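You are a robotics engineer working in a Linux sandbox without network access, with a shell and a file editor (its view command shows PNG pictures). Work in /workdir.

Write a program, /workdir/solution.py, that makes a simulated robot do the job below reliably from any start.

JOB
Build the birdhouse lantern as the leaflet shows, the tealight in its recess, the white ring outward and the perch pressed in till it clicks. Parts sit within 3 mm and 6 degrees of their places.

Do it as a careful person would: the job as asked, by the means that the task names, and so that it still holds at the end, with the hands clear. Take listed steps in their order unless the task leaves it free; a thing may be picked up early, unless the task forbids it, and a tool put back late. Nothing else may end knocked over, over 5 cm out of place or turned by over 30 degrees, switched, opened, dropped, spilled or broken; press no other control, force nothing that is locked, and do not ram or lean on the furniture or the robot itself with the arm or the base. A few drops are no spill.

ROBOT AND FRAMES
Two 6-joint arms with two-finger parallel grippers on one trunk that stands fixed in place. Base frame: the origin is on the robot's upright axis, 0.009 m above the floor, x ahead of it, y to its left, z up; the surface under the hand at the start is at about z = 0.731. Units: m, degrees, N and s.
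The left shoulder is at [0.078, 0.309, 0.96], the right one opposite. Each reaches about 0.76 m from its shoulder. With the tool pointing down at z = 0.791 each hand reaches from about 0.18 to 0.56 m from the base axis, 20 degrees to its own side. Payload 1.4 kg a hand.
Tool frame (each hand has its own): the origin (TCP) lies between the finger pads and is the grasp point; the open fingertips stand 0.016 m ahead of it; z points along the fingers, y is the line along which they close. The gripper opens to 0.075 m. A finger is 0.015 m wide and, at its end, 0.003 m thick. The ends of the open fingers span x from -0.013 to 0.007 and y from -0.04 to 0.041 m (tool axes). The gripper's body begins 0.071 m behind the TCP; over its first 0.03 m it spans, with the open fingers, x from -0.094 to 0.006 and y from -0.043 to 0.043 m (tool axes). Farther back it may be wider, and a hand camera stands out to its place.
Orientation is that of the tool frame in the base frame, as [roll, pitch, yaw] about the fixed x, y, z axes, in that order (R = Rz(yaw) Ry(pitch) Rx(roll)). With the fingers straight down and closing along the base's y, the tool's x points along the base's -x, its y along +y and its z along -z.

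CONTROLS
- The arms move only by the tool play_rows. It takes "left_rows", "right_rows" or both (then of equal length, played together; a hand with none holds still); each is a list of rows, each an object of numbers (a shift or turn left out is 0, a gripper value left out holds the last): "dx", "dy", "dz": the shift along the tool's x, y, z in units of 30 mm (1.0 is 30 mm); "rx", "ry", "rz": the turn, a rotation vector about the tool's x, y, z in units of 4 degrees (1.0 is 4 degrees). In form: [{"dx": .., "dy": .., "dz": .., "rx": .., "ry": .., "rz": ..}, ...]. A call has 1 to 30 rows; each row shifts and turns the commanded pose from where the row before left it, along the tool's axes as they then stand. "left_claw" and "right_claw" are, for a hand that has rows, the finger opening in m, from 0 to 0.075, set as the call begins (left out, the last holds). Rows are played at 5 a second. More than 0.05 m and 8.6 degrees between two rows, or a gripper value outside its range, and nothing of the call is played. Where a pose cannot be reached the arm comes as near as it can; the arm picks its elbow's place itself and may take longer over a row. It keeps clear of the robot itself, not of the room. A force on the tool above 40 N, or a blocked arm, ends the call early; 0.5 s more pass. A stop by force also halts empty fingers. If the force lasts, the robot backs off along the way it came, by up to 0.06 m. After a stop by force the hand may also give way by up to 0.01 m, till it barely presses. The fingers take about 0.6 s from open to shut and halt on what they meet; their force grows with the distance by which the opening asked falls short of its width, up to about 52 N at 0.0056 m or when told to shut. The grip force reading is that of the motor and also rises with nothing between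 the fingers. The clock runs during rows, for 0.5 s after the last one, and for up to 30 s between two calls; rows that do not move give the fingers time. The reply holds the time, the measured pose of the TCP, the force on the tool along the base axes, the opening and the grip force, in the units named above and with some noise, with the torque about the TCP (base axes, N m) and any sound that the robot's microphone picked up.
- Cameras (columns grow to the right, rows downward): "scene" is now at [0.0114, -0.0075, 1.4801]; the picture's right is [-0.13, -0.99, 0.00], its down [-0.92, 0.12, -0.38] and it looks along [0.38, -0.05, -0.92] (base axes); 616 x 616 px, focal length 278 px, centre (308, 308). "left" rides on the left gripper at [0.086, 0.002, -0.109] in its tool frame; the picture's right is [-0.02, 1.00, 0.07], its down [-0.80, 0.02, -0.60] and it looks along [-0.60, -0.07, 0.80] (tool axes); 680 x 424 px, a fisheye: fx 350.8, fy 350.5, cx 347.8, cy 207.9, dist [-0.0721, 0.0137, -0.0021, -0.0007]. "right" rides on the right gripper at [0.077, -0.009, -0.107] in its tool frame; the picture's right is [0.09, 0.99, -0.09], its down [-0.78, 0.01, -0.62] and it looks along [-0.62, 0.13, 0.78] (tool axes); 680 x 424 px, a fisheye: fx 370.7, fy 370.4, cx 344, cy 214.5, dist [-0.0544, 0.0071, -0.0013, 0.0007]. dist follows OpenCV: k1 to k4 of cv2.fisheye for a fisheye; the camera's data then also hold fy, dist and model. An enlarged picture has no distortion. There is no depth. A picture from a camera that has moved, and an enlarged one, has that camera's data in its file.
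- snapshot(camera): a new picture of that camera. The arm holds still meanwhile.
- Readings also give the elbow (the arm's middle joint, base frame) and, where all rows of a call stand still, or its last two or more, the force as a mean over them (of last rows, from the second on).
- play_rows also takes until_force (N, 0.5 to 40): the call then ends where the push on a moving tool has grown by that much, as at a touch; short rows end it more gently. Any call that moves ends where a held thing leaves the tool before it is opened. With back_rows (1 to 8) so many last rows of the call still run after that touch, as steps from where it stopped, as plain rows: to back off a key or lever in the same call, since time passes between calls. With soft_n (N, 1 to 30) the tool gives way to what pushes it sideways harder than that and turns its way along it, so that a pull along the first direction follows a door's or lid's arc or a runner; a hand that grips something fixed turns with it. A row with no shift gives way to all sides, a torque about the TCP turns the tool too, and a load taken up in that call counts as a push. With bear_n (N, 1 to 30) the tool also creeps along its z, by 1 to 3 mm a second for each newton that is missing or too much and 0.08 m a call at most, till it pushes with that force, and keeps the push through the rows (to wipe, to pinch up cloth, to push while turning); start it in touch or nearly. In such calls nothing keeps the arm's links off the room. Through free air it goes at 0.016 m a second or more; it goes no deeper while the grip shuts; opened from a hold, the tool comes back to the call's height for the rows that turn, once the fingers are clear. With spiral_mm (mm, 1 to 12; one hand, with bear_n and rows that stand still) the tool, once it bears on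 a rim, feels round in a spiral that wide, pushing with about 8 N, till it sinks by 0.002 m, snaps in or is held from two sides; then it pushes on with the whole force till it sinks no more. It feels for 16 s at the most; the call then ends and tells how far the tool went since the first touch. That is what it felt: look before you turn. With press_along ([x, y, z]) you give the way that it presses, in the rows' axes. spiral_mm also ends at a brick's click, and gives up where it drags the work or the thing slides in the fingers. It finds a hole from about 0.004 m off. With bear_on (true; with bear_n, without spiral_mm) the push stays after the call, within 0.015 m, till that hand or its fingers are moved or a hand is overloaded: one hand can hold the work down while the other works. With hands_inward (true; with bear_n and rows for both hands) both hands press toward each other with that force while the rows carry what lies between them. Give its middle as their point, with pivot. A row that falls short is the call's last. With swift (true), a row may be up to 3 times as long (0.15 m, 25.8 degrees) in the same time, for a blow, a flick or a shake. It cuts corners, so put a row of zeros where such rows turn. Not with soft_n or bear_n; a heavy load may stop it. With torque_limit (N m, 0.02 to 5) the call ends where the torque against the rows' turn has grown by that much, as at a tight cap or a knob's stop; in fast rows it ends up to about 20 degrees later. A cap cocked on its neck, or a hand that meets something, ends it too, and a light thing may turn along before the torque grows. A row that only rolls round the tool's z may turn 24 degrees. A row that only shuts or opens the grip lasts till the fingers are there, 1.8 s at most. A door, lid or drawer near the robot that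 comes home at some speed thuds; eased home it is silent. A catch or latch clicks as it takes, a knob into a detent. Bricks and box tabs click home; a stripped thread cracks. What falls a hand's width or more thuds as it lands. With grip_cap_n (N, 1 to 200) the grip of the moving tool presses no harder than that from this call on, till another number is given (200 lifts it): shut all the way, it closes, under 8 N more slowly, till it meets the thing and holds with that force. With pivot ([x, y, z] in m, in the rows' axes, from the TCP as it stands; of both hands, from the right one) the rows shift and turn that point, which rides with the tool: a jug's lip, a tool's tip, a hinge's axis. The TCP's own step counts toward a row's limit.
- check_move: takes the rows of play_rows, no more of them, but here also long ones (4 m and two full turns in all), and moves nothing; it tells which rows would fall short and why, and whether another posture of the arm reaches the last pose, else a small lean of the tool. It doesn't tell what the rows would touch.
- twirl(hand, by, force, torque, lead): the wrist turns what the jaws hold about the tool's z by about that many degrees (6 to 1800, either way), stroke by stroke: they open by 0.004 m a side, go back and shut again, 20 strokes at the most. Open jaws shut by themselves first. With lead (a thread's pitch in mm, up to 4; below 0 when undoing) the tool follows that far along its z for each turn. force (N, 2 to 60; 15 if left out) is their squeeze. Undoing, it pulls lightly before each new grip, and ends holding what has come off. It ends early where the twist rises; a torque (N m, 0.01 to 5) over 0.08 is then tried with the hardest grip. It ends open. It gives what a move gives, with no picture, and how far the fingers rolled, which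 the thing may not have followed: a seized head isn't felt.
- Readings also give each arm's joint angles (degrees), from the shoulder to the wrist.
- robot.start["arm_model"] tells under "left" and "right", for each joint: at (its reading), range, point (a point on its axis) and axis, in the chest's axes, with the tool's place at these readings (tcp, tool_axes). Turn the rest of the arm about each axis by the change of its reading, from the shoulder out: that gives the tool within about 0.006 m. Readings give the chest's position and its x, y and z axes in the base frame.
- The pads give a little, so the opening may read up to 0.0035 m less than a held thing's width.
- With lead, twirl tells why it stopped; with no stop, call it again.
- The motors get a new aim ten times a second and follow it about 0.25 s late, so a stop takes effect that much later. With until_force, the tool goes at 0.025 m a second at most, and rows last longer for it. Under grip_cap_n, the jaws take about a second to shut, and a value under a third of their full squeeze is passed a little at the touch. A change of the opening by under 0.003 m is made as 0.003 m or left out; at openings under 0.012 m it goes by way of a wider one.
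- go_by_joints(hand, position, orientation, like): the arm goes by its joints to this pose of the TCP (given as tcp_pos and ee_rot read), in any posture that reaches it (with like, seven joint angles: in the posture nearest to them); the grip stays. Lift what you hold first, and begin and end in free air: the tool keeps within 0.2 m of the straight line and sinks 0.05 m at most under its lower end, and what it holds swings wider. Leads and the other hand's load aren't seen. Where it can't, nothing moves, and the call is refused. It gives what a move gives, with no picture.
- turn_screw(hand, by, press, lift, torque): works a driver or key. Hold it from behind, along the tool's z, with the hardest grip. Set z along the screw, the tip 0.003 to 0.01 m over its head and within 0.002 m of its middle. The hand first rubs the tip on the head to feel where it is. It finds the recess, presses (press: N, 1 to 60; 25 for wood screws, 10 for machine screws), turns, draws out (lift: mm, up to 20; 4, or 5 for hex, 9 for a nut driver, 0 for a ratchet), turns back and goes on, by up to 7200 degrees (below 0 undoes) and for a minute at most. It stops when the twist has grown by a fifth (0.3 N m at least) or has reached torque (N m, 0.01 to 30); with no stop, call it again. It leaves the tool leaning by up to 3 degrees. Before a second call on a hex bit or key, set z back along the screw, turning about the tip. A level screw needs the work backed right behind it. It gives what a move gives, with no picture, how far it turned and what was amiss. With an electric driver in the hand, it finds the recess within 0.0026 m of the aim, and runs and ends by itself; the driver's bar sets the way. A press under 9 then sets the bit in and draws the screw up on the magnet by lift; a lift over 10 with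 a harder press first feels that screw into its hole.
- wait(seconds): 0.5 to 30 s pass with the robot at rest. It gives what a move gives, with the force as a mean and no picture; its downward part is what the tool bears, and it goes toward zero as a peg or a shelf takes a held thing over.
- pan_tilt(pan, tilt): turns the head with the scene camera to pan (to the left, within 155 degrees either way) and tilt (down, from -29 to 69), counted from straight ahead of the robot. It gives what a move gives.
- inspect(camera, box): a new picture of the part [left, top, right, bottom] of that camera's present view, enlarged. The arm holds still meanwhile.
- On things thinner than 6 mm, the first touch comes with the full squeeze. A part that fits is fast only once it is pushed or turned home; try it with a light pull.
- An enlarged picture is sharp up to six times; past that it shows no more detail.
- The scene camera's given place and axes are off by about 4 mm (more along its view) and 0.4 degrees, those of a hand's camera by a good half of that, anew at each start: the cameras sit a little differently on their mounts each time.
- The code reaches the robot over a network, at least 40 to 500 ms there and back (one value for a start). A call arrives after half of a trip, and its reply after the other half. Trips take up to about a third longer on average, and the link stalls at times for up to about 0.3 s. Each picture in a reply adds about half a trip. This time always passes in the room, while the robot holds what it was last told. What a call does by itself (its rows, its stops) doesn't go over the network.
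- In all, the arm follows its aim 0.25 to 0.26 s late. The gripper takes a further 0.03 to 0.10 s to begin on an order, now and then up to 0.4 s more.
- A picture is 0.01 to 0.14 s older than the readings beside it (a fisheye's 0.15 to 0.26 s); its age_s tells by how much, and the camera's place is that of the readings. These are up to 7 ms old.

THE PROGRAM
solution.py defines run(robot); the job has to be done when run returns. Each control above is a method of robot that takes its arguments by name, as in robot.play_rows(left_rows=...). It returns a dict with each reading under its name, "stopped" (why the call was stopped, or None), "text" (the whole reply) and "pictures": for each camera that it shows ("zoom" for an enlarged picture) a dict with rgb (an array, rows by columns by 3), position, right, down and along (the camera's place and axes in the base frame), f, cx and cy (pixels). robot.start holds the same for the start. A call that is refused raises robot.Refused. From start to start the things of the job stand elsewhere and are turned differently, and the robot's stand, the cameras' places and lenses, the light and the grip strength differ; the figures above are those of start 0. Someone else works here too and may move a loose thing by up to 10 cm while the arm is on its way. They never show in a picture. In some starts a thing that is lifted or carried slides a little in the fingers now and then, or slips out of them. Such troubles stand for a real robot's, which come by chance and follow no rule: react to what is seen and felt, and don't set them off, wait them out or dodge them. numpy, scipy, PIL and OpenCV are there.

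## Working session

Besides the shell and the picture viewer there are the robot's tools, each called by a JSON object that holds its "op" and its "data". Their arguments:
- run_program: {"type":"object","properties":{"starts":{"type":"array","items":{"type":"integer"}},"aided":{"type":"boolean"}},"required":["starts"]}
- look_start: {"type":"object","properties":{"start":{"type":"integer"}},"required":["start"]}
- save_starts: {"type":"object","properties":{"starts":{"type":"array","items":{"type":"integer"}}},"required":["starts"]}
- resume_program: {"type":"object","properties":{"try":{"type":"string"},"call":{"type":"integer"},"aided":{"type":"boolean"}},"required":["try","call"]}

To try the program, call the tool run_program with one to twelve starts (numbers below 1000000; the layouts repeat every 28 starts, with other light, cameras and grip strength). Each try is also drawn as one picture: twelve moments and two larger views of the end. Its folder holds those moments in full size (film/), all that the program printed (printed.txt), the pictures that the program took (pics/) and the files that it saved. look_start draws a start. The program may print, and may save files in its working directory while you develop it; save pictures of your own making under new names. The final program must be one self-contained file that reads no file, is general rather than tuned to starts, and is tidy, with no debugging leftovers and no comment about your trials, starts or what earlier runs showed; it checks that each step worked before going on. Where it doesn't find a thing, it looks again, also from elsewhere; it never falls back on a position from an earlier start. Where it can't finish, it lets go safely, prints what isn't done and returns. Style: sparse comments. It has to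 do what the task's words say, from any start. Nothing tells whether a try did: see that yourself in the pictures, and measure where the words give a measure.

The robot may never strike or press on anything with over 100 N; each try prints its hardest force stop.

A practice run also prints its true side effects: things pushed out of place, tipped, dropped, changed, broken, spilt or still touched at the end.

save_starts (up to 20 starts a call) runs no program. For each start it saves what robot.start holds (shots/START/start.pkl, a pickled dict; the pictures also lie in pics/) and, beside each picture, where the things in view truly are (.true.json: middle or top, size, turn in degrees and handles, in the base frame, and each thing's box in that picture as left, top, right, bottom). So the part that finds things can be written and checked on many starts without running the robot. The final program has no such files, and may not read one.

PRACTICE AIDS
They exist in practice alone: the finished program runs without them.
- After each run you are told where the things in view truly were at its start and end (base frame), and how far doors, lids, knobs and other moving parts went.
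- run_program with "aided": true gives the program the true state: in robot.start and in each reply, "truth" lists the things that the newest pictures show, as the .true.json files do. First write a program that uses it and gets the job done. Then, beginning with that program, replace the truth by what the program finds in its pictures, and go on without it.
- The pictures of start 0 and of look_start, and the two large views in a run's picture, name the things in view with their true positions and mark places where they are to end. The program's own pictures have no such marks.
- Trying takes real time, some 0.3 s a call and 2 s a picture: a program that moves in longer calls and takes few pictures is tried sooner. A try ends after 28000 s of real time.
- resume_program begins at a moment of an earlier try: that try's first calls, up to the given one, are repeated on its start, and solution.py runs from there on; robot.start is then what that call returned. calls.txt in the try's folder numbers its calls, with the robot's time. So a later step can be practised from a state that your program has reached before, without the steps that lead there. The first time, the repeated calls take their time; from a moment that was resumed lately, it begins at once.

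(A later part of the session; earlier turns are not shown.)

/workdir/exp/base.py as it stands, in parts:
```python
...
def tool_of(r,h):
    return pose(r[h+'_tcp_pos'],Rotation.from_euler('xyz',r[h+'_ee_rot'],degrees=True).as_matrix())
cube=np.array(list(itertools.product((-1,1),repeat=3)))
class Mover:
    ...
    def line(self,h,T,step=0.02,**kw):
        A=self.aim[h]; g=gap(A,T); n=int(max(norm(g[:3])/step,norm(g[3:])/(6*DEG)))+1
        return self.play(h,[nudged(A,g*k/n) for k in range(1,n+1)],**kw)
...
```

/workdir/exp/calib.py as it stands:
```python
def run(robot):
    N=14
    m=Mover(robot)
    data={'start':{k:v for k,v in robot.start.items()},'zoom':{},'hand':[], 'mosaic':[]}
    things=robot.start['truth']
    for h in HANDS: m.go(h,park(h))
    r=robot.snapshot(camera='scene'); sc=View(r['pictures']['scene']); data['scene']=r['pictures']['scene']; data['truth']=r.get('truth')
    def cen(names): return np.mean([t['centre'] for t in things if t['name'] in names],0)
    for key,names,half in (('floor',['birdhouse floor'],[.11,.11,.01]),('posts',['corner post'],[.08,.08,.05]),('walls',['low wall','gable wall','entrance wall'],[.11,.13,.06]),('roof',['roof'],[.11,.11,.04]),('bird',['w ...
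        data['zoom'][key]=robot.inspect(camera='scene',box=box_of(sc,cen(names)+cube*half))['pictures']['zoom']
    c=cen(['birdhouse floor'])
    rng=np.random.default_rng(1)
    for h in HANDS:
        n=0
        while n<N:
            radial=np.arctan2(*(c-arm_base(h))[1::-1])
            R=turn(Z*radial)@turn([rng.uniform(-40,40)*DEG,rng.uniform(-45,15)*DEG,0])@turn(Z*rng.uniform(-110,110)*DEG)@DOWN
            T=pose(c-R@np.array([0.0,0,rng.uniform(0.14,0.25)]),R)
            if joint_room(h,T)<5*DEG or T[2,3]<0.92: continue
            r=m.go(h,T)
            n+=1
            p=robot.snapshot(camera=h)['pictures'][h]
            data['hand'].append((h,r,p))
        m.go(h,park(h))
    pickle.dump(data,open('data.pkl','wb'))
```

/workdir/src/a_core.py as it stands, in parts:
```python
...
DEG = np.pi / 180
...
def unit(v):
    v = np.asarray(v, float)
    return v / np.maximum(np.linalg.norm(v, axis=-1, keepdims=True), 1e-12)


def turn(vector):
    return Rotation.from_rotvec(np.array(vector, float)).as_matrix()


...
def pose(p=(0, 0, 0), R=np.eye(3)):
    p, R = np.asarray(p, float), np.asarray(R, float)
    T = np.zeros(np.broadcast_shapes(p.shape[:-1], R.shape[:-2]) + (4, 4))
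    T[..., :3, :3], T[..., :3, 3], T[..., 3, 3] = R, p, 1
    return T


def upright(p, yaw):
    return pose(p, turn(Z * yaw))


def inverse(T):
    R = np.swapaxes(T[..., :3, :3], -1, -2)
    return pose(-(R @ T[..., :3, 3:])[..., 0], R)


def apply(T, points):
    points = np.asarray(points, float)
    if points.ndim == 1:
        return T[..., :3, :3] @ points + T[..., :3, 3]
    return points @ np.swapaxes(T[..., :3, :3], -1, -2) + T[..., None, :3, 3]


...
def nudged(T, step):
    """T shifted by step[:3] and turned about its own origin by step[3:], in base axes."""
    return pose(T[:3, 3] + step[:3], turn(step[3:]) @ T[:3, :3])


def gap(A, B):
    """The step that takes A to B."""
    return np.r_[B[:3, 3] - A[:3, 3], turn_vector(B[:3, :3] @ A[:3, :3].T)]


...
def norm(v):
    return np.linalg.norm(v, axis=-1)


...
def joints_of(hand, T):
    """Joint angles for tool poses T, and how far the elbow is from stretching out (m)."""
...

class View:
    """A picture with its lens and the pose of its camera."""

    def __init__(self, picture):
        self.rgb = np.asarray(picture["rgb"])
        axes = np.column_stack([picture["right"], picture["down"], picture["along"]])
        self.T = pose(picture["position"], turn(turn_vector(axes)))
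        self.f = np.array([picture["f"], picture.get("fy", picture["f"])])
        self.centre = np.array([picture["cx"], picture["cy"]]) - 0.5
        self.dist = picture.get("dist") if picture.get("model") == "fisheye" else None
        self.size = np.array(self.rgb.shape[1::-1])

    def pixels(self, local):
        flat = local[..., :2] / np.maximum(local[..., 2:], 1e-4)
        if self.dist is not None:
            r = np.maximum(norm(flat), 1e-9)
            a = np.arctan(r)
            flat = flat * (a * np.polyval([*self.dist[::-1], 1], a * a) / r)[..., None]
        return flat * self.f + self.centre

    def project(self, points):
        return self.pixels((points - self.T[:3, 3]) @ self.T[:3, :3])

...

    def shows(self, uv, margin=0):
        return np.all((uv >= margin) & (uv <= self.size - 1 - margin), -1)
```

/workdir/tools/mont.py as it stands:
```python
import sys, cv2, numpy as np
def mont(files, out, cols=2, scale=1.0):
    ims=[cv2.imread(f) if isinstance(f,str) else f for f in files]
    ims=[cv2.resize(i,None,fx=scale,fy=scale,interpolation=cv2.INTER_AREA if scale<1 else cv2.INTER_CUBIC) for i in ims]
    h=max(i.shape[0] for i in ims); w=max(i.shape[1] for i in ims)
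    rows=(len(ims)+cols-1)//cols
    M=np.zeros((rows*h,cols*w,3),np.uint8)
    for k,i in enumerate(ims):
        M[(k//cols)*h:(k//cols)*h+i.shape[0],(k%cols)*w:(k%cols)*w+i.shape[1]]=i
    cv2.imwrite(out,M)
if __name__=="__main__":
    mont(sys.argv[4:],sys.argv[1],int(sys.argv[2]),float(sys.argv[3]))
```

View /workdir/tmp/a.png

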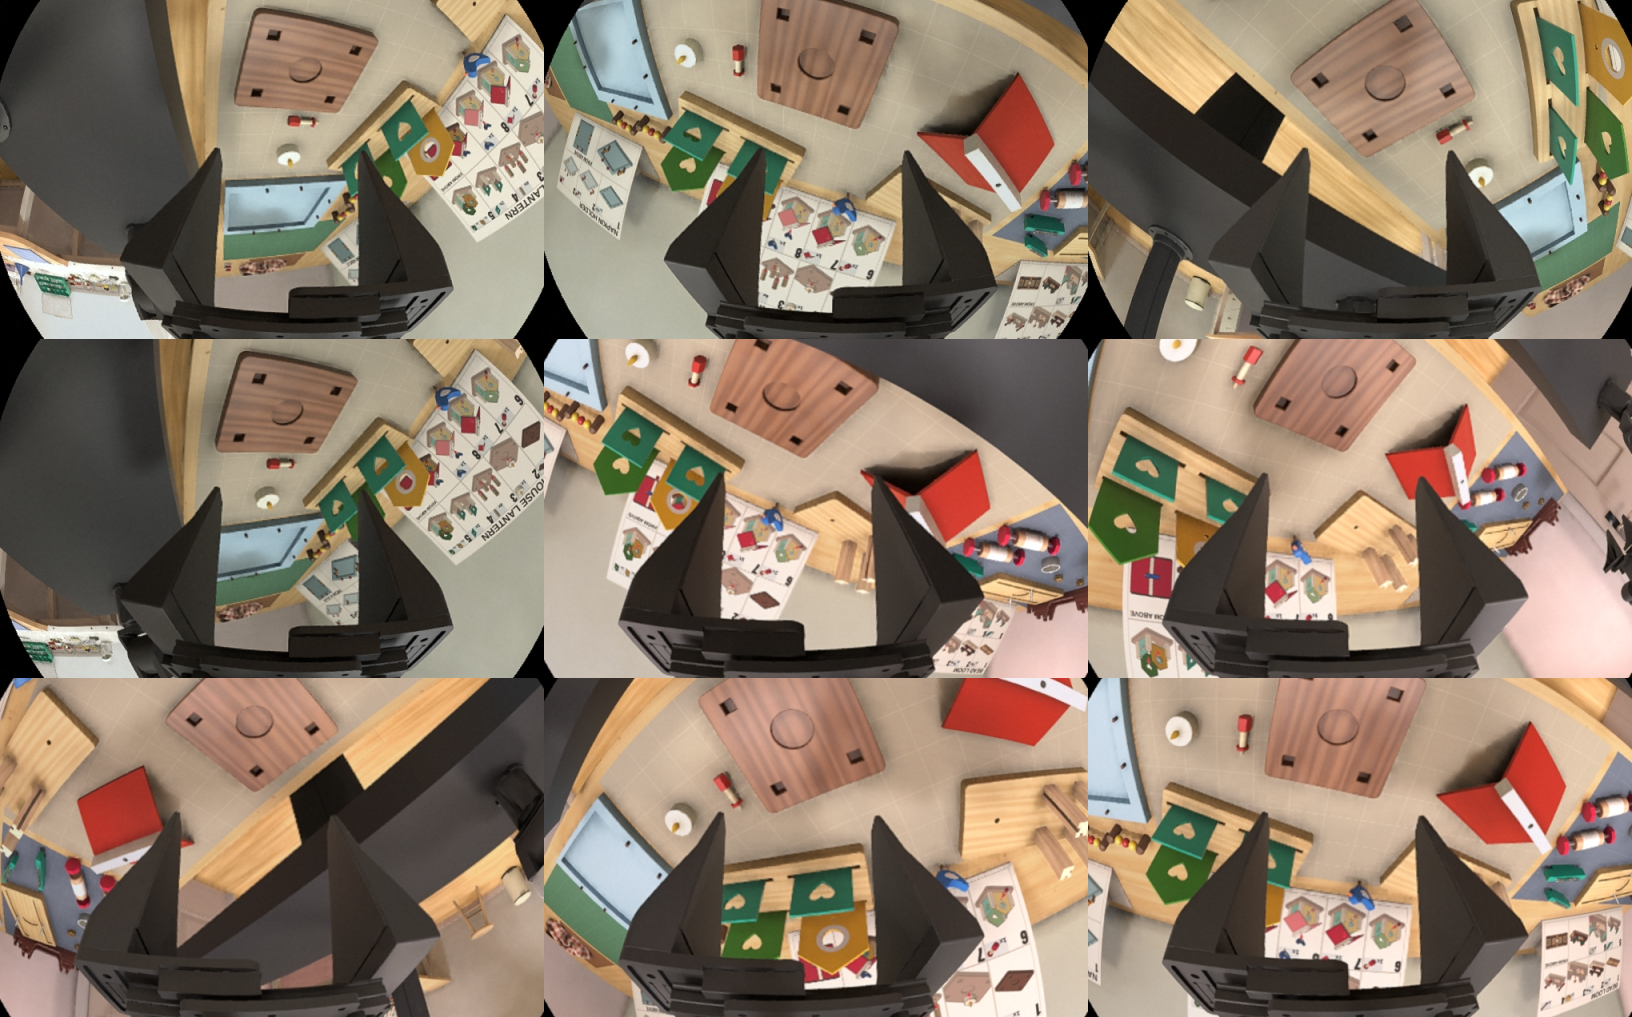

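```bash
cd /workdir; cat > src/b_shape.py <<'EOF'


# ---------------------------------------------------------------- solids

def oblong(a, b, radius=0.0, centre=(0, 0)):
    signs = np.array([(1, 1), (-1, 1), (-1, -1), (1, -1)])
    arc = np.linspace(0, np.pi / 2, 5 if radius else 1)
    return np.array([sign * (np.array([a, b]) / 2 - radius) + centre
                     + radius * np.array([np.cos(t + k * np.pi / 2), np.sin(t + k * np.pi / 2)])
                     for k, sign in enumerate(signs) for t in arc])


def ring(diameter, centre=(0, 0), sides=24):
    t = np.arange(sides) * 2 * np.pi / sides
    return np.c_[np.cos(t), np.sin(t)] * diameter / 2 + centre


class Prism:
    """An outline (mm, anticlockwise) drawn out from low to high along the third of its axes."""

    def __init__(self, outline, low, high, colour=None, axes=np.eye(3)):
        self.outline, self.axes, self.colour = np.asarray(outline, float) / 1000, np.asarray(axes, float), colour
        self.low = np.r_[self.outline.min(0), low / 1000]
        self.high = np.r_[self.outline.max(0), high / 1000]
        self.cell = max((self.high - self.low)[:2].max() / 700, 5e-5)
        cells = (self.outline - self.low[:2]) / self.cell + 2
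        mask = np.zeros(np.ceil(cells.max(0)[::-1] + 3).astype(int), np.uint8)
        cv2.fillPoly(mask, [np.round(cells * 16).astype(np.int32)], 1, shift=4)
        inner, outer = (cv2.distanceTransform(m, cv2.DIST_L2, 5) for m in (mask, 1 - mask))
        self.field = np.where(mask, 1 - inner, outer) * self.cell

    def distance(self, points):
        p = points @ self.axes.T
        near = np.clip(p[..., :2], self.low[:2], self.high[:2])
        i = ((near - self.low[:2]) / self.cell + 2.5).astype(int)
        flat, beyond = self.field[i[..., 1], i[..., 0]], norm(p[..., :2] - near)
        flat = np.where(beyond > 0, np.hypot(np.maximum(flat, 0), beyond), flat)
        along = np.maximum(self.low[2] - p[..., 2], p[..., 2] - self.high[2])
        return np.minimum(np.maximum(flat, along), 0) + np.hypot(np.maximum(flat, 0), np.maximum(along, 0))

    def chords(self, start, step):
        """Where the lines start + t * step enter and leave the prism's box, for t in 0..1."""
        o, d = start @ self.axes.T, step @ self.axes.T
        d = np.where(abs(d) < 1e-9, 1e-9, d)
        a, b = (self.low - o) / d, (self.high - o) / d
        return np.maximum(np.minimum(a, b).max(-1), 0), np.minimum(np.maximum(a, b).min(-1), 1)

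    def edges(self, hollow=False, piece=0.005):
        """Short pieces of the edges: middle, half length as a vector, and both faces' normals."""
        corners = np.c_[self.outline, np.zeros(len(self.outline))]
        sides = np.roll(corners, -1, 0) - corners
        normals = unit(np.cross(sides, Z)) * (-1 if hollow else 1)
        lines = []
        for k, (p, side, n) in enumerate(zip(corners, sides, normals)):
            lines += [(p + Z * self.low[2], side, n, -Z), (p + Z * self.high[2], side, n, Z),
                      (p + Z * self.low[2], Z * (self.high[2] - self.low[2]), n, normals[k - 1])]
        pieces = []
        for p, side, a, b in lines:
            count = max(1, round(norm(side) / piece))
            pieces += [(p + side * (k + 0.5) / count, side / count / 2, a, b) for k in range(count)]
        return np.array(pieces) @ self.axes


class Shape:
    """Prisms joined together, less those that are cut out of them."""

    def __init__(self, solids, cuts=()):
        self.solids, self.cuts = solids, cuts
        groups = [p.edges() for p in solids] + [p.edges(hollow=True) for p in cuts]
        colours = np.repeat([str(p.colour) for p in (*solids, *cuts)], [len(g) for g in groups])
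        edges = np.concatenate(groups)
        keep = abs(self.distance(edges[:, 0])) < 4e-4
        self.edges, self.colours = edges[keep], colours[keep]
        ends = np.concatenate([self.edges[:, 0] + sign * self.edges[:, 1] for sign in (1, -1)])
        self.low, self.high = ends.min(0), ends.max(0)
        self.corners = np.array(list(itertools.product(*zip(self.low, self.high))))
        self.points = ends[np.unique(np.round(ends / 0.008), axis=0, return_index=True)[1]]

    def distance(self, points):
        d = np.min([p.distance(points) for p in self.solids], 0)
        return np.max([d] + [-p.distance(points) for p in self.cuts], 0)

    def hides(self, points, eye):
        hidden = np.zeros(len(points), bool)
        for prism in self.solids:
            enter, leave = prism.chords(points, eye - points)
            k = np.flatnonzero((leave > enter) & ~hidden)
            if len(k):
                t = enter[k, None] + (leave - enter)[k, None] * np.linspace(0.02, 0.98, 14)
                probes = points[k, None] + t[..., None] * (eye - points[k])[:, None]
                hidden[k] = self.distance(probes).min(1) < -2.5e-4
        return hidden


class Part:
    """A thing in the room: its shape at nominal size, its scale and its pose."""

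    def __init__(self, name, shape, T, scale=1.0):
        self.name, self.shape, self.T, self.scale = name, shape, T, scale

    def at(self, T):
        return Part(self.name, self.shape, T, self.scale)

    def place(self, local):
        return apply(self.T, np.asarray(local) * self.scale)

    def local(self, points):
        return (points - self.T[:3, 3]) @ self.T[:3, :3] / self.scale

    def distance(self, points):
        return self.shape.distance(self.local(points)) * self.scale

    def hides(self, points, eye):
        return self.shape.hides(self.local(points), self.local(eye))

    @property
    def corners(self):
        return self.place(self.shape.corners)

    @property
    def middle(self):
        return self.corners.mean(0)
EOF
cat > src/d_fit.py <<'EOF'


# ---------------------------------------------------------------- fitting shapes to pictures

def sample(image, uv):
    flat = uv.reshape(len(uv), -1, 2).astype(np.float32)
    values = cv2.remap(image, flat, None, cv2.INTER_LINEAR, borderMode=cv2.BORDER_REPLICATE)
    return values.reshape(uv.shape[:-1] + image.shape[2:])


class Track:
    """The edges of one part that one picture should show."""

    def __init__(self, view, part, blockers=()):
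        self.view, self.part = view, part
        eye = view.T[:3, 3]
        edges = part.shape.edges
        sight = unit(part.local(eye) - edges[:, 0])
        a, b = (sight * edges[:, 2]).sum(1), (sight * edges[:, 3]).sum(1)
        sharp = (edges[:, 2] * edges[:, 3]).sum(1) < 0.8
        points = part.place(edges[:, 0])
        keep = np.where(sharp, np.maximum(a, b) > 0.05, a * b < 0) & view.sees(points, 4)
        keep &= abs((sight * unit(edges[:, 1])).sum(1)) < 0.98
        k = np.flatnonzero(keep)
        for other in (part, *blockers):
            k = k[~other.hides(points[k], eye)]
        self.edges, self.outline, self.colours = edges[k], (a * b < 0)[k], part.shape.colours[k]
        self.support = 0.0

    def image_edges(self, M):
        """Pixels of the edge pieces, their half lengths, and normals that point off the part."""
        local = apply(M, self.edges[:, 0])
        uv = self.view.pixels(local)
        half = self.view.pixels(local + self.edges[:, 1] @ M[:3, :3].T) - uv
        normal = unit(half)[:, ::-1] * (1, -1)
        outward = self.view.pixels(local + 1e-4 * (self.edges[:, 2] + self.edges[:, 3]) @ M[:3, :3].T) - uv
        return uv, half, normal * np.where((normal * outward).sum(1) < 0, -1, 1)[:, None]

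    def search(self, M, reach):
        """Looks across each edge piece for changes of colour, up to reach pixels away."""
        self.uv, half, self.normal = self.image_edges(M)
        steps = np.arange(-reach - 1.5, reach + 1.6, 0.5)
        grid = (self.uv[:, None, None] + steps[:, None, None] * self.normal[:, None, None]
                + np.linspace(-0.7, 0.7, 5)[:, None] * half[:, None, None])
        profile = sample(self.view.colours, grid).mean(2)
        slope = norm(profile[:, 2:] - profile[:, :-2])
        before, here, after = slope[:, :-2], slope[:, 1:-1], slope[:, 2:]
        peak = (here >= before) & (here > after)
        self.offsets = steps[2:-2] + 0.25 * (after - before) / np.maximum(2 * here - before - after, 1e-6) * peak
        self.strength = peak * here ** 2 / (here ** 2 + 2.5 ** 2) * np.sqrt(np.minimum(here, 30) / 30)
        self.length = np.minimum(norm(half) / 3, 1)

    def equations(self, M, spread):
        """Normal equations in the twelve entries of M, each piece drawn to its likeliest edge."""
        local = apply(M, self.edges[:, 0])
        uv = self.view.pixels(local)
        misses = self.offsets - ((uv - self.uv) * self.normal).sum(1)[:, None]
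        odds = self.strength * np.exp(-0.5 * (misses / spread) ** 2)
        rows, best = np.arange(len(uv)), odds.argmax(1)
        self.miss, self.match = misses[rows, best], odds[rows, best] / (odds.sum(1) + 0.08)
        self.support = np.average((abs(self.miss) < 1) & (self.strength[rows, best] > 0.1), weights=self.length)
        rates = np.stack([((self.view.pixels(local + 1e-5 * e) - uv) * self.normal).sum(1) for e in (X, Y, Z)], 1)
        J = (rates[:, :, None] / 1e-5 * np.c_[self.edges[:, 0], np.ones(len(uv))][:, None]).reshape(-1, 12)
        weights = self.match * self.length / max(spread, 1) ** 2
        return J.T @ (J * weights[:, None]), J.T @ (weights * self.miss)


def fit(tracks, model, sigma, spreads=(6, 3, 1.5, 0.8), start=None):
    """Finds the numbers x, of prior spread sigma, for which model(x) lays each track on its picture.

    model(x) gives for each track the matrix from its shape to its camera.
    """
    sigma = np.asarray(sigma, float)
    prior = np.diag(sigma ** -2.0) if sigma.ndim == 1 else np.linalg.inv(sigma)
    x = np.zeros(len(prior)) if start is None else np.array(start, float)
    H = prior
    live = [k for k, track in enumerate(tracks) if len(track.edges)]
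    for spread in spreads:
        now = np.array(model(x))
        rates = np.array([(np.array(model(x + 1e-6 * e)) - now)[:, :3] / 1e-6 for e in np.eye(len(x))])
        for k in live:
            tracks[k].search(now[k], int(2.5 * spread) + 2)
        for _ in range(4):
            H, g = prior.copy(), -prior @ x
            now = model(x)
            for k in live:
                A, b = tracks[k].equations(now[k], spread)
                D = rates[:, k].reshape(len(x), 12)
                H, g = H + D @ A @ D.T, g + D @ b
            x = x + np.linalg.solve(H, g)
    return x, np.linalg.inv(H)


def seen_from(camera, T, scale):
    return inverse(camera) @ T @ np.diag([scale, scale, scale, 1])
EOF
python3 - <<'EOF'
s=open('/workdir/src/a_core.py').read()
s=s.replace('''    def shows(self, uv, margin=0):
        return np.all((uv >= margin) & (uv <= self.size - 1 - margin), -1)
''','''    def sees(self, points, margin=0):
        local = (points - self.T[:3, 3]) @ self.T[:3, :3]
        uv = self.pixels(local)
        return np.all((uv >= margin) & (uv <= self.size - 1 - margin), -1) & (unit(local)[..., 2] > 0.55)
''').replace('''        self.size = np.array(self.rgb.shape[1::-1])
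''','''        self.size = np.array(self.rgb.shape[1::-1])
        self.colours = cv2.GaussianBlur(self.rgb.astype(np.float32), (0, 0), 0.6) @ OPPONENT
''').replace('''class View:''','''OPPONENT = np.array([[0.33, 0.34, 0.33], [0.9, -0.9, 0], [0.45, 0.45, -0.9]], np.float32).T


class View:''')
open('/workdir/src/a_core.py','w').write(s)
EOF
cat > tools/dev.py <<'EOF'
import sys,glob,pickle,json,os,time
sys.path.insert(0,'/workdir/tools')
from mont import mont
for _f in sorted(glob.glob('/workdir/src/*.py')): exec(compile(open(_f).read(),_f,'exec'))
np.set_printoptions(precision=4,suppress=True,linewidth=200)
def tool_of(r,h):
    return pose(r[h+'_tcp_pos'],Rotation.from_euler('xyz',r[h+'_ee_rot'],degrees=True).as_matrix())
def loadpic(path):
    d=json.load(open(path.replace('.png','.json'))); d['rgb']=cv2.imread(path)[:,:,::-1].copy(); return d
def rectify(view,T,xr,yr,ppm=5,scale=1.0,grid=10):
    "plane z=0 of T; ranges in nominal mm"
    xs=np.arange(xr[0],xr[1],1/ppm); ys=np.arange(yr[1],yr[0],-1/ppm)
    A,B=np.meshgrid(xs,ys); P=np.stack([A,B,0*A],-1)*scale/1000
    uv=view.project(P@T[:3,:3].T+T[:3,3]).astype('f4')
    im=cv2.remap(view.rgb[:,:,::-1].copy(),uv,None,cv2.INTER_CUBIC); ov=im.copy()
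    if grid:
        for x in range(int(np.ceil(xr[0]/grid))*grid,int(xr[1]),grid):
            u=int((x-xr[0])*ppm); cv2.line(ov,(u,0),(u,9999),(255,0,0),1); cv2.putText(ov,str(x),(u+1,12),0,0.4,(255,0,0),1); cv2.putText(im,str(x),(u+1,12),0,0.4,(255,0,0),1)
        for y in range(int(np.ceil(yr[0]/grid))*grid,int(yr[1]),grid):
            v=int((yr[1]-y)*ppm); cv2.line(ov,(0,v),(9999,v),(255,0,0),1); cv2.putText(ov,str(y),(1,v-2),0,0.4,(255,0,0),1); cv2.putText(im,str(y),(1,v-2),0,0.4,(255,0,0),1)
    return cv2.addWeighted(im,0.7,ov,0.3,0)
def overlay(view,parts,blockers=(),zoom=2,crop=False,pad=20,size=None,col=(255,0,255)):
    im=view.rgb[:,:,::-1]; lo=np.zeros(2,int)
    if crop:
        uv=view.project(np.concatenate([p.corners for p in (parts if crop is True else crop)]))
        lo=np.clip(uv.min(0)-pad,0,view.size-8).astype(int); hi=np.maximum(np.clip(uv.max(0)+pad,0,view.size).astype(int),lo+8); im=im[lo[1]:hi[1],lo[0]:hi[0]]
    if size: zoom=size/max(im.shape[:2])
    im=cv2.resize(np.ascontiguousarray(im),None,fx=zoom,fy=zoom,interpolation=cv2.INTER_CUBIC)
    for p in parts:
        t=Track(view,p,[o for o in list(parts)+list(blockers) if o is not p])
        if not len(t.edges): continue
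        uv,half,n=t.image_edges(seen_from(view.T,p.T,p.scale))
        for a,h in zip(uv,half):
            q=[tuple(int(v) for v in np.round(((a+sg*0.5*h-lo+0.5)*zoom-0.5)*16)) for sg in (1,-1)]
            cv2.line(im,q[0],q[1],col,1,cv2.LINE_AA,4)
    return im
def mm(g): return '[%5.1f %5.1f %5.1f mm %5.2f %5.2f %5.2f d]'%(*(g[:3]*1000),*(g[3:6]/DEG))
EOF
cat > tmp/t.py <<'EOF'
exec(open('/workdir/tools/dev.py').read())
d=pickle.load(open('runs/008_start0/data.pkl','rb'))
s=0.160/0.150
v=View(d['zoom']['floor']); a=rectify(v,upright([0.311,-0.108,0.748],170*DEG),(-90,90),(-80,80),5,s)
v=View(d['zoom']['posts']); b=rectify(v,upright([0.566,0.111,0.748],-111*DEG),(-125,125),(-80,80),4,s)
v=View(d['zoom']['walls']); c=rectify(v,upright([0.492,-0.26,0.751],-112*DEG),(-125,125),(-70,70),4,s)
e=rectify(v,upright([0.544,-0.217,0.736],-112*DEG)@pose(R=turn(X*90*DEG)),(-60,170),(0,140),4,s)
mont([a,b,c,e],'tmp/a.png',2)
EOF
python3 tmp/t.py
```

```text
(no output)
```

View /workdir/tmp/a.png

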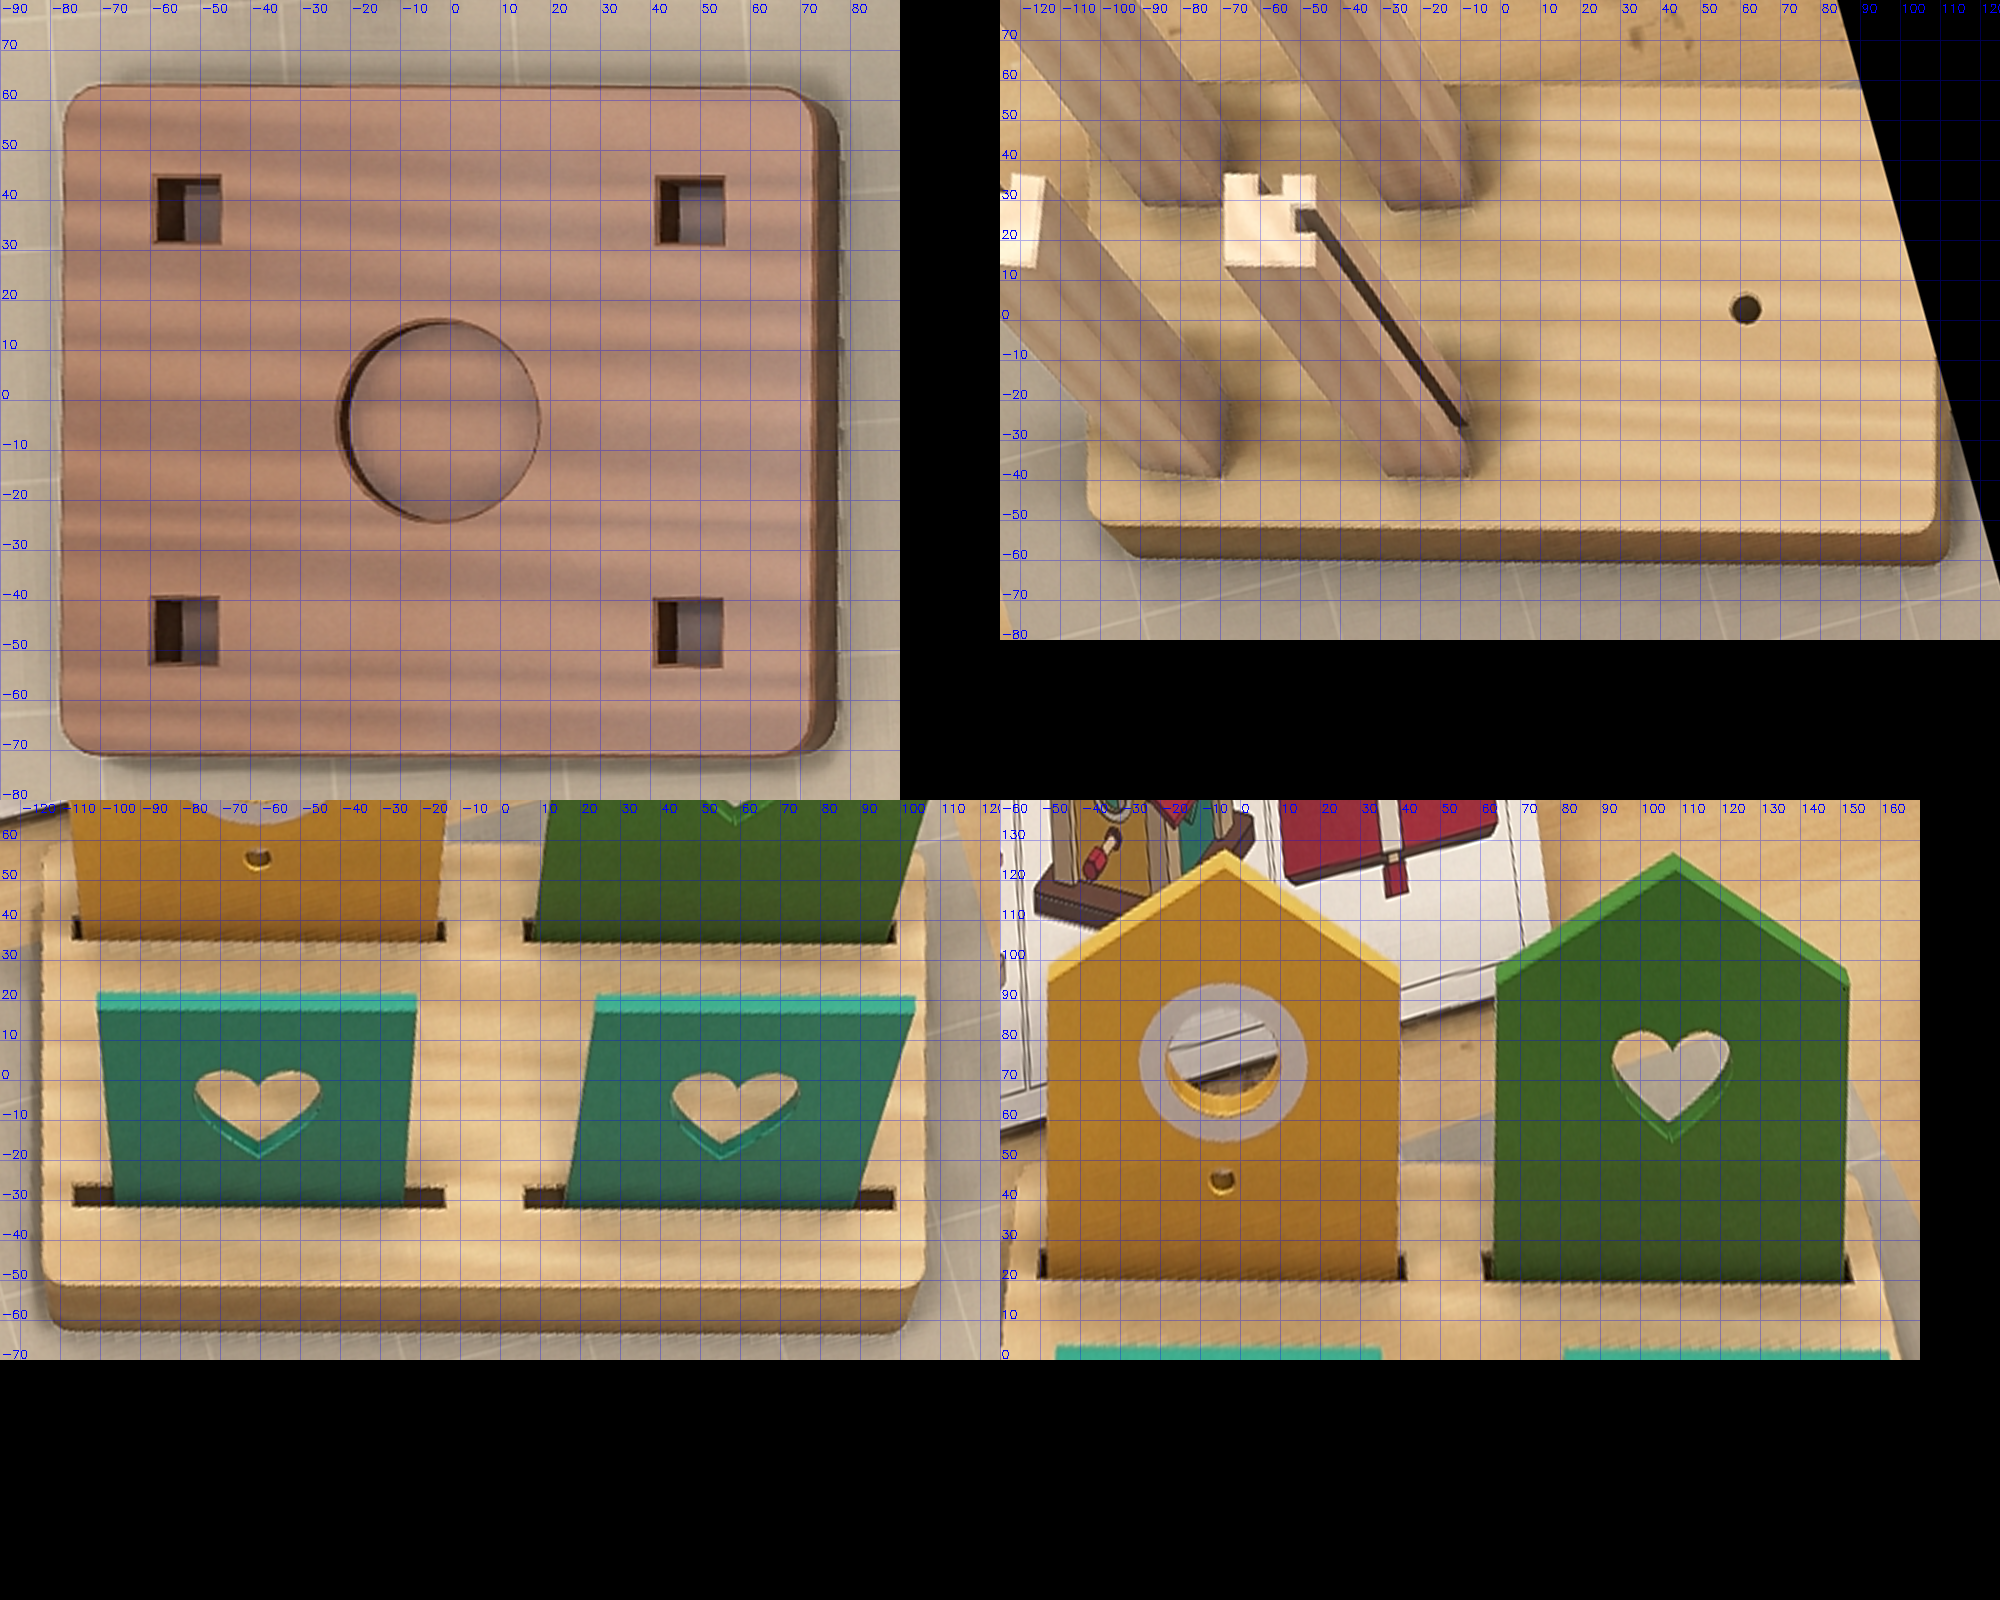

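```bash
cd /workdir; cat > src/c_kit.py <<'EOF'


# ---------------------------------------------------------------- the kit, at nominal size

SIDEWAYS = np.array([X, Z, -Y])
HOLES = np.array([(50.3, 42.3), (-50.3, 42.3), (-50.3, -42.3), (50.3, -42.3)])


def heart(height):
    t = np.linspace(2 * np.pi, 0, 28, endpoint=False)
    up = 13 * np.cos(t) - 5 * np.cos(2 * t) - 2 * np.cos(3 * t) - np.cos(4 * t)
    return np.c_[16 * np.sin(t) ** 3, up] * 0.9375 + (0, height)


def board(outline, colour=None, half=2.0):
    return Prism(outline, -half, half, colour, SIDEWAYS)


GABLE = [(-44, 0), (44, 0), (44, 93.2), (0, 124), (-44, 93.2)]
SHAPES = {
    "floor": Shape([Prism(oblong(150, 134, 8), 0, 16, "brown")],
                   [Prism(oblong(13.2, 13.2, centre=c), 4, 16) for c in HOLES] + [Prism(ring(40), 12, 16)]),
    "low wall": Shape([board(oblong(72, 80, centre=(0, 40)), "teal")]),
    "gable wall": Shape([board(GABLE, "green")]),
    "entrance wall": Shape([board(GABLE, "yellow")], [board(ring(28, (0, 76))), board(ring(6, (0, 46), 12))]),
}
EOF
cat >> src/d_fit.py <<'EOF'


def edge_field(colours, blur):
    """Strength and direction of edges, as harmonics that match() can compare with a normal."""
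    gx, gy = (cv2.Sobel(colours, cv2.CV_32F, *d, scale=1 / 8) for d in ((1, 0), (0, 1)))
    double = ((gx + 1j * gy) ** 2).sum(-1)
    power = abs(double)
    double /= power + 1e-6
    harmonics = np.stack([double.real, double.imag, (double ** 2).real, (double ** 2).imag], -1)
    weight = power / (power + 3.0 ** 2) * (np.minimum(power, 400) / 400) ** 0.15
    return cv2.GaussianBlur(harmonics * weight[..., None], (0, 0), blur) * max(1.0, blur / 1.6)


def harmonics_of(normal):
    double = (normal[..., 0] + 1j * normal[..., 1]) ** 2
    return np.stack([double.real, double.imag, (double ** 2).real, (double ** 2).imag], -1) / 2


def match(view, field, points, halves, matrices):
    """How well the edge pieces lie on the picture's edges, for each of the matrices."""
    scores = []
    for batch in np.array_split(matrices, len(matrices) * len(points) // 200000 + 1):
        uv = view.pixels(apply(batch, points))
        normal = unit(view.pixels(apply(batch, points + halves)) - uv)[..., ::-1] * (1, -1)
        inside = np.all((uv > 0) & (uv < view.size - 1), -1)
        scores.append(((sample(field, uv) * harmonics_of(normal)).sum(-1) * inside).mean(-1))
    return np.concatenate(scores)


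def grid(*axes):
    return np.stack(np.meshgrid(*axes, indexing="ij"), -1).reshape(-1, len(axes))


def span(half, step):
    n = round(half / step)
    return np.arange(-n, n + 1) * step
EOF
cat > tmp/cal.py <<'EOF'
exec(open('/workdir/tools/dev.py').read())
def solve(run,show=False):
    d=pickle.load(open(f'runs/{run}/data.pkl','rb'))
    tr=[t for t in d['start']['truth'] if t['name']=='birdhouse floor'][0]
    s=(tr['size'][0]/0.150+tr['size'][1]/0.134)/2
    fl=Part('floor',SHAPES['floor'],upright([*tr['centre'][:2],tr['foot_top_z'][0]],tr['yaw']*DEG),s)
    out=[];ims=[]
    for h,r,p in d['hand']:
        v=View(p); T0=v.T.copy()
        t=Track(v,fl)
        if len(t.edges)<100: continue
        g=grid(span(9,0.6),span(9,0.6),span(6,2))*DEG
        C=v.T@pose(R=turn(g))
        sc=match(v,edge_field(v.colours,2.5),t.edges[:,0],t.edges[:,1],seen_from(C,fl.T,s))
        v.T=C[sc.argmax()]
        for k in range(2):
            t=Track(v,fl)
            x,cov=fit([t],lambda x:[seen_from(nudged(v.T,x),fl.T,s)],[.02]*3+[.1]*3,(6,3,1.5,0.8) if k==0 else (1.5,0.8))
            v.T=nudged(v.T,x)
        M=tool_of(r,h); Tt=v.T@inverse(T0)@M
        G=gap(M,Tt)
        if show: print(h,np.round(joints_of(h,M)[0]/DEG),'tool-frame',mm(np.r_[G[:3]@M[:3,:3],G[3:]@M[:3,:3]]),'%.2f %.2f'%(sc.max(),t.support),'%.2f'%(np.sqrt(np.diag(cov))[:3].max()*1000))
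        out.append((h,M,T0,v.T,cov,t.support,r)); ims.append(overlay(v,[fl],crop=True,size=400))
    if show: mont(ims[::2][:12],'tmp/a.png',4)
    return out
if __name__=='__main__':
    for run in sys.argv[1:]:
        pickle.dump(solve(run,len(sys.argv)==2),open(f'tmp/cal_{run}.pkl','wb'))
EOF
time python3 tmp/cal.py 008_start0
```

```text
left [-93.  14.  12. -43.  30.  19.] tool-frame [ 11.5 -15.3  -0.4 mm -7.15  1.62  2.59 d] 0.43 0.50 2.11
left [-88.  45. -32. -15.  30.  26.] tool-frame [  3.6  12.5   5.6 mm -2.78  0.46  2.47 d] 0.46 0.71 2.08
left [-70.  15.  10. -43.  15.  85.] tool-frame [ -5.4  10.9   7.1 mm -3.02 -1.82  2.06 d] 0.53 0.93 1.69
left [-42.  19.   4. -37. -30. -74.] tool-frame [ 10.7  -0.7   1.9 mm  1.16  2.47  0.07 d] 0.55 0.95 1.64
left [-66.   6.  15. -48.   4. -18.] tool-frame [ 11.8   8.1   2.6 mm -1.26  2.89  1.51 d] 0.61 0.95 1.62
left [-85.  29. -11. -28.  25. -40.] tool-frame [ 13.2   4.5   3.0 mm -0.36  2.61  2.32 d] 0.59 0.95 2.72
left [-77.  46. -37.  -9.  29.  85.] tool-frame [ -5.1   8.4   3.5 mm -2.52 -1.52  2.27 d] 0.42 0.66 1.49
left [-58.  14.  12. -48.   5.  63.] tool-frame [ -2.0  12.0   6.5 mm -3.68 -1.00  1.47 d] 0.53 0.93 1.61
left [-93.  15.  20. -49.  35. -63.] tool-frame [ 12.9  -0.2   4.9 mm  0.64  2.57  2.61 d] 0.62 0.95 2.25
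left [-60.  45. -36. -14.  -5. -74.] tool-frame [ 11.1   1.5   0.6 mm  1.66  2.86  1.00 d] 0.54 0.95 1.78
left [-44.  43. -30. -20. -20.  -1.] tool-frame [  5.4  10.9   2.8 mm -2.11  2.51  0.51 d] 0.56 0.95 1.78
left [-47.  30.  -9. -30.  -8.  92.] tool-frame [ -6.6  -2.2   3.6 mm -5.40 -2.20 -0.30 d] 0.43 0.93 2.81
left [-74.   5.  20. -52.  16. -11.] tool-frame [ 11.1  10.2   3.5 mm -1.71  2.78  1.87 d] 0.57 0.95 1.65
left [-89.  21.  11. -47.  35. -22.] tool-frame [ 11.3   8.4   3.7 mm -1.33  2.45  2.68 d] 0.60 0.95 1.44
right [ 43.  -2.  28. -40.  -0.  -4.] tool-frame [  5.8  -0.6  -1.8 mm  0.26 -0.26 -1.32 d] 0.62 0.95 1.74
right [ 44.   7.  14. -28.  -5. -28.] tool-frame [  6.1   0.2  -0.3 mm  0.73 -0.71 -1.04 d] 0.56 0.94 2.39
right [ 68.   5.  25. -33. -29. -52.] tool-frame [  7.1  -1.9   0.2 mm  0.44 -0.48 -1.49 d] 0.56 0.86 1.50
right [ 15.  -4.  30. -37.  20.   4.] tool-frame [  3.5  -3.9  -2.8 mm -0.69 -0.29 -1.36 d] 0.58 0.95 2.08
right [ 44.  24.  -5. -16.  -2.  26.] tool-frame [  3.4  -4.2   0.7 mm -1.38 -0.76 -1.46 d] 0.53 0.91 2.79
right [ 13.   7.  12. -22.  20.   9.] tool-frame [  3.9  -4.1  -2.4 mm -0.56 -0.64 -1.20 d] 0.62 0.95 2.70
right [  0.  -5.  29. -30.  27. -10.] tool-frame [  3.3  -1.2  -4.4 mm -0.38 -0.25 -1.36 d] 0.61 0.95 2.46
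right [ 68.  17.   6. -16. -17.  71.] tool-frame [  8.2  -6.5  -3.6 mm -1.35 -1.41 -1.66 d] 0.56 0.87 4.65
right [33. 17. -5. -9. 10. 90.] tool-frame [  3.4   0.1  -3.3 mm  0.54  0.12 -0.99 d] 0.57 0.90 2.88
right [ 55.  -1.  19. -25. -18. -46.] tool-frame [  7.7   0.3  -0.6 mm  0.75 -0.80 -1.50 d] 0.58 0.93 2.46
right [ 75.  14.  10. -19. -25.  22.] tool-frame [  0.4   2.6   0.2 mm  0.57  0.73 -1.08 d] 0.64 0.92 4.44
right [ 33.  24.  -3. -15.  -3. -75.] tool-frame [  1.6   3.9  -0.8 mm  0.93 -0.16 -0.67 d] 0.57 0.92 2.26
right [ 37. -11.  37. -44.   3.  21.] tool-frame [  4.7  -0.6  -3.9 mm  0.16  0.03 -1.37 d] 0.56 0.92 1.47
right [ 41.  11.   9. -24.  -7. -40.] tool-frame [  5.8   0.3   0.1 mm  0.56 -0.90 -1.22 d] 0.58 0.96 2.34
real	0m8.511s
user	0m8.548s
sys	0m0.329s
```

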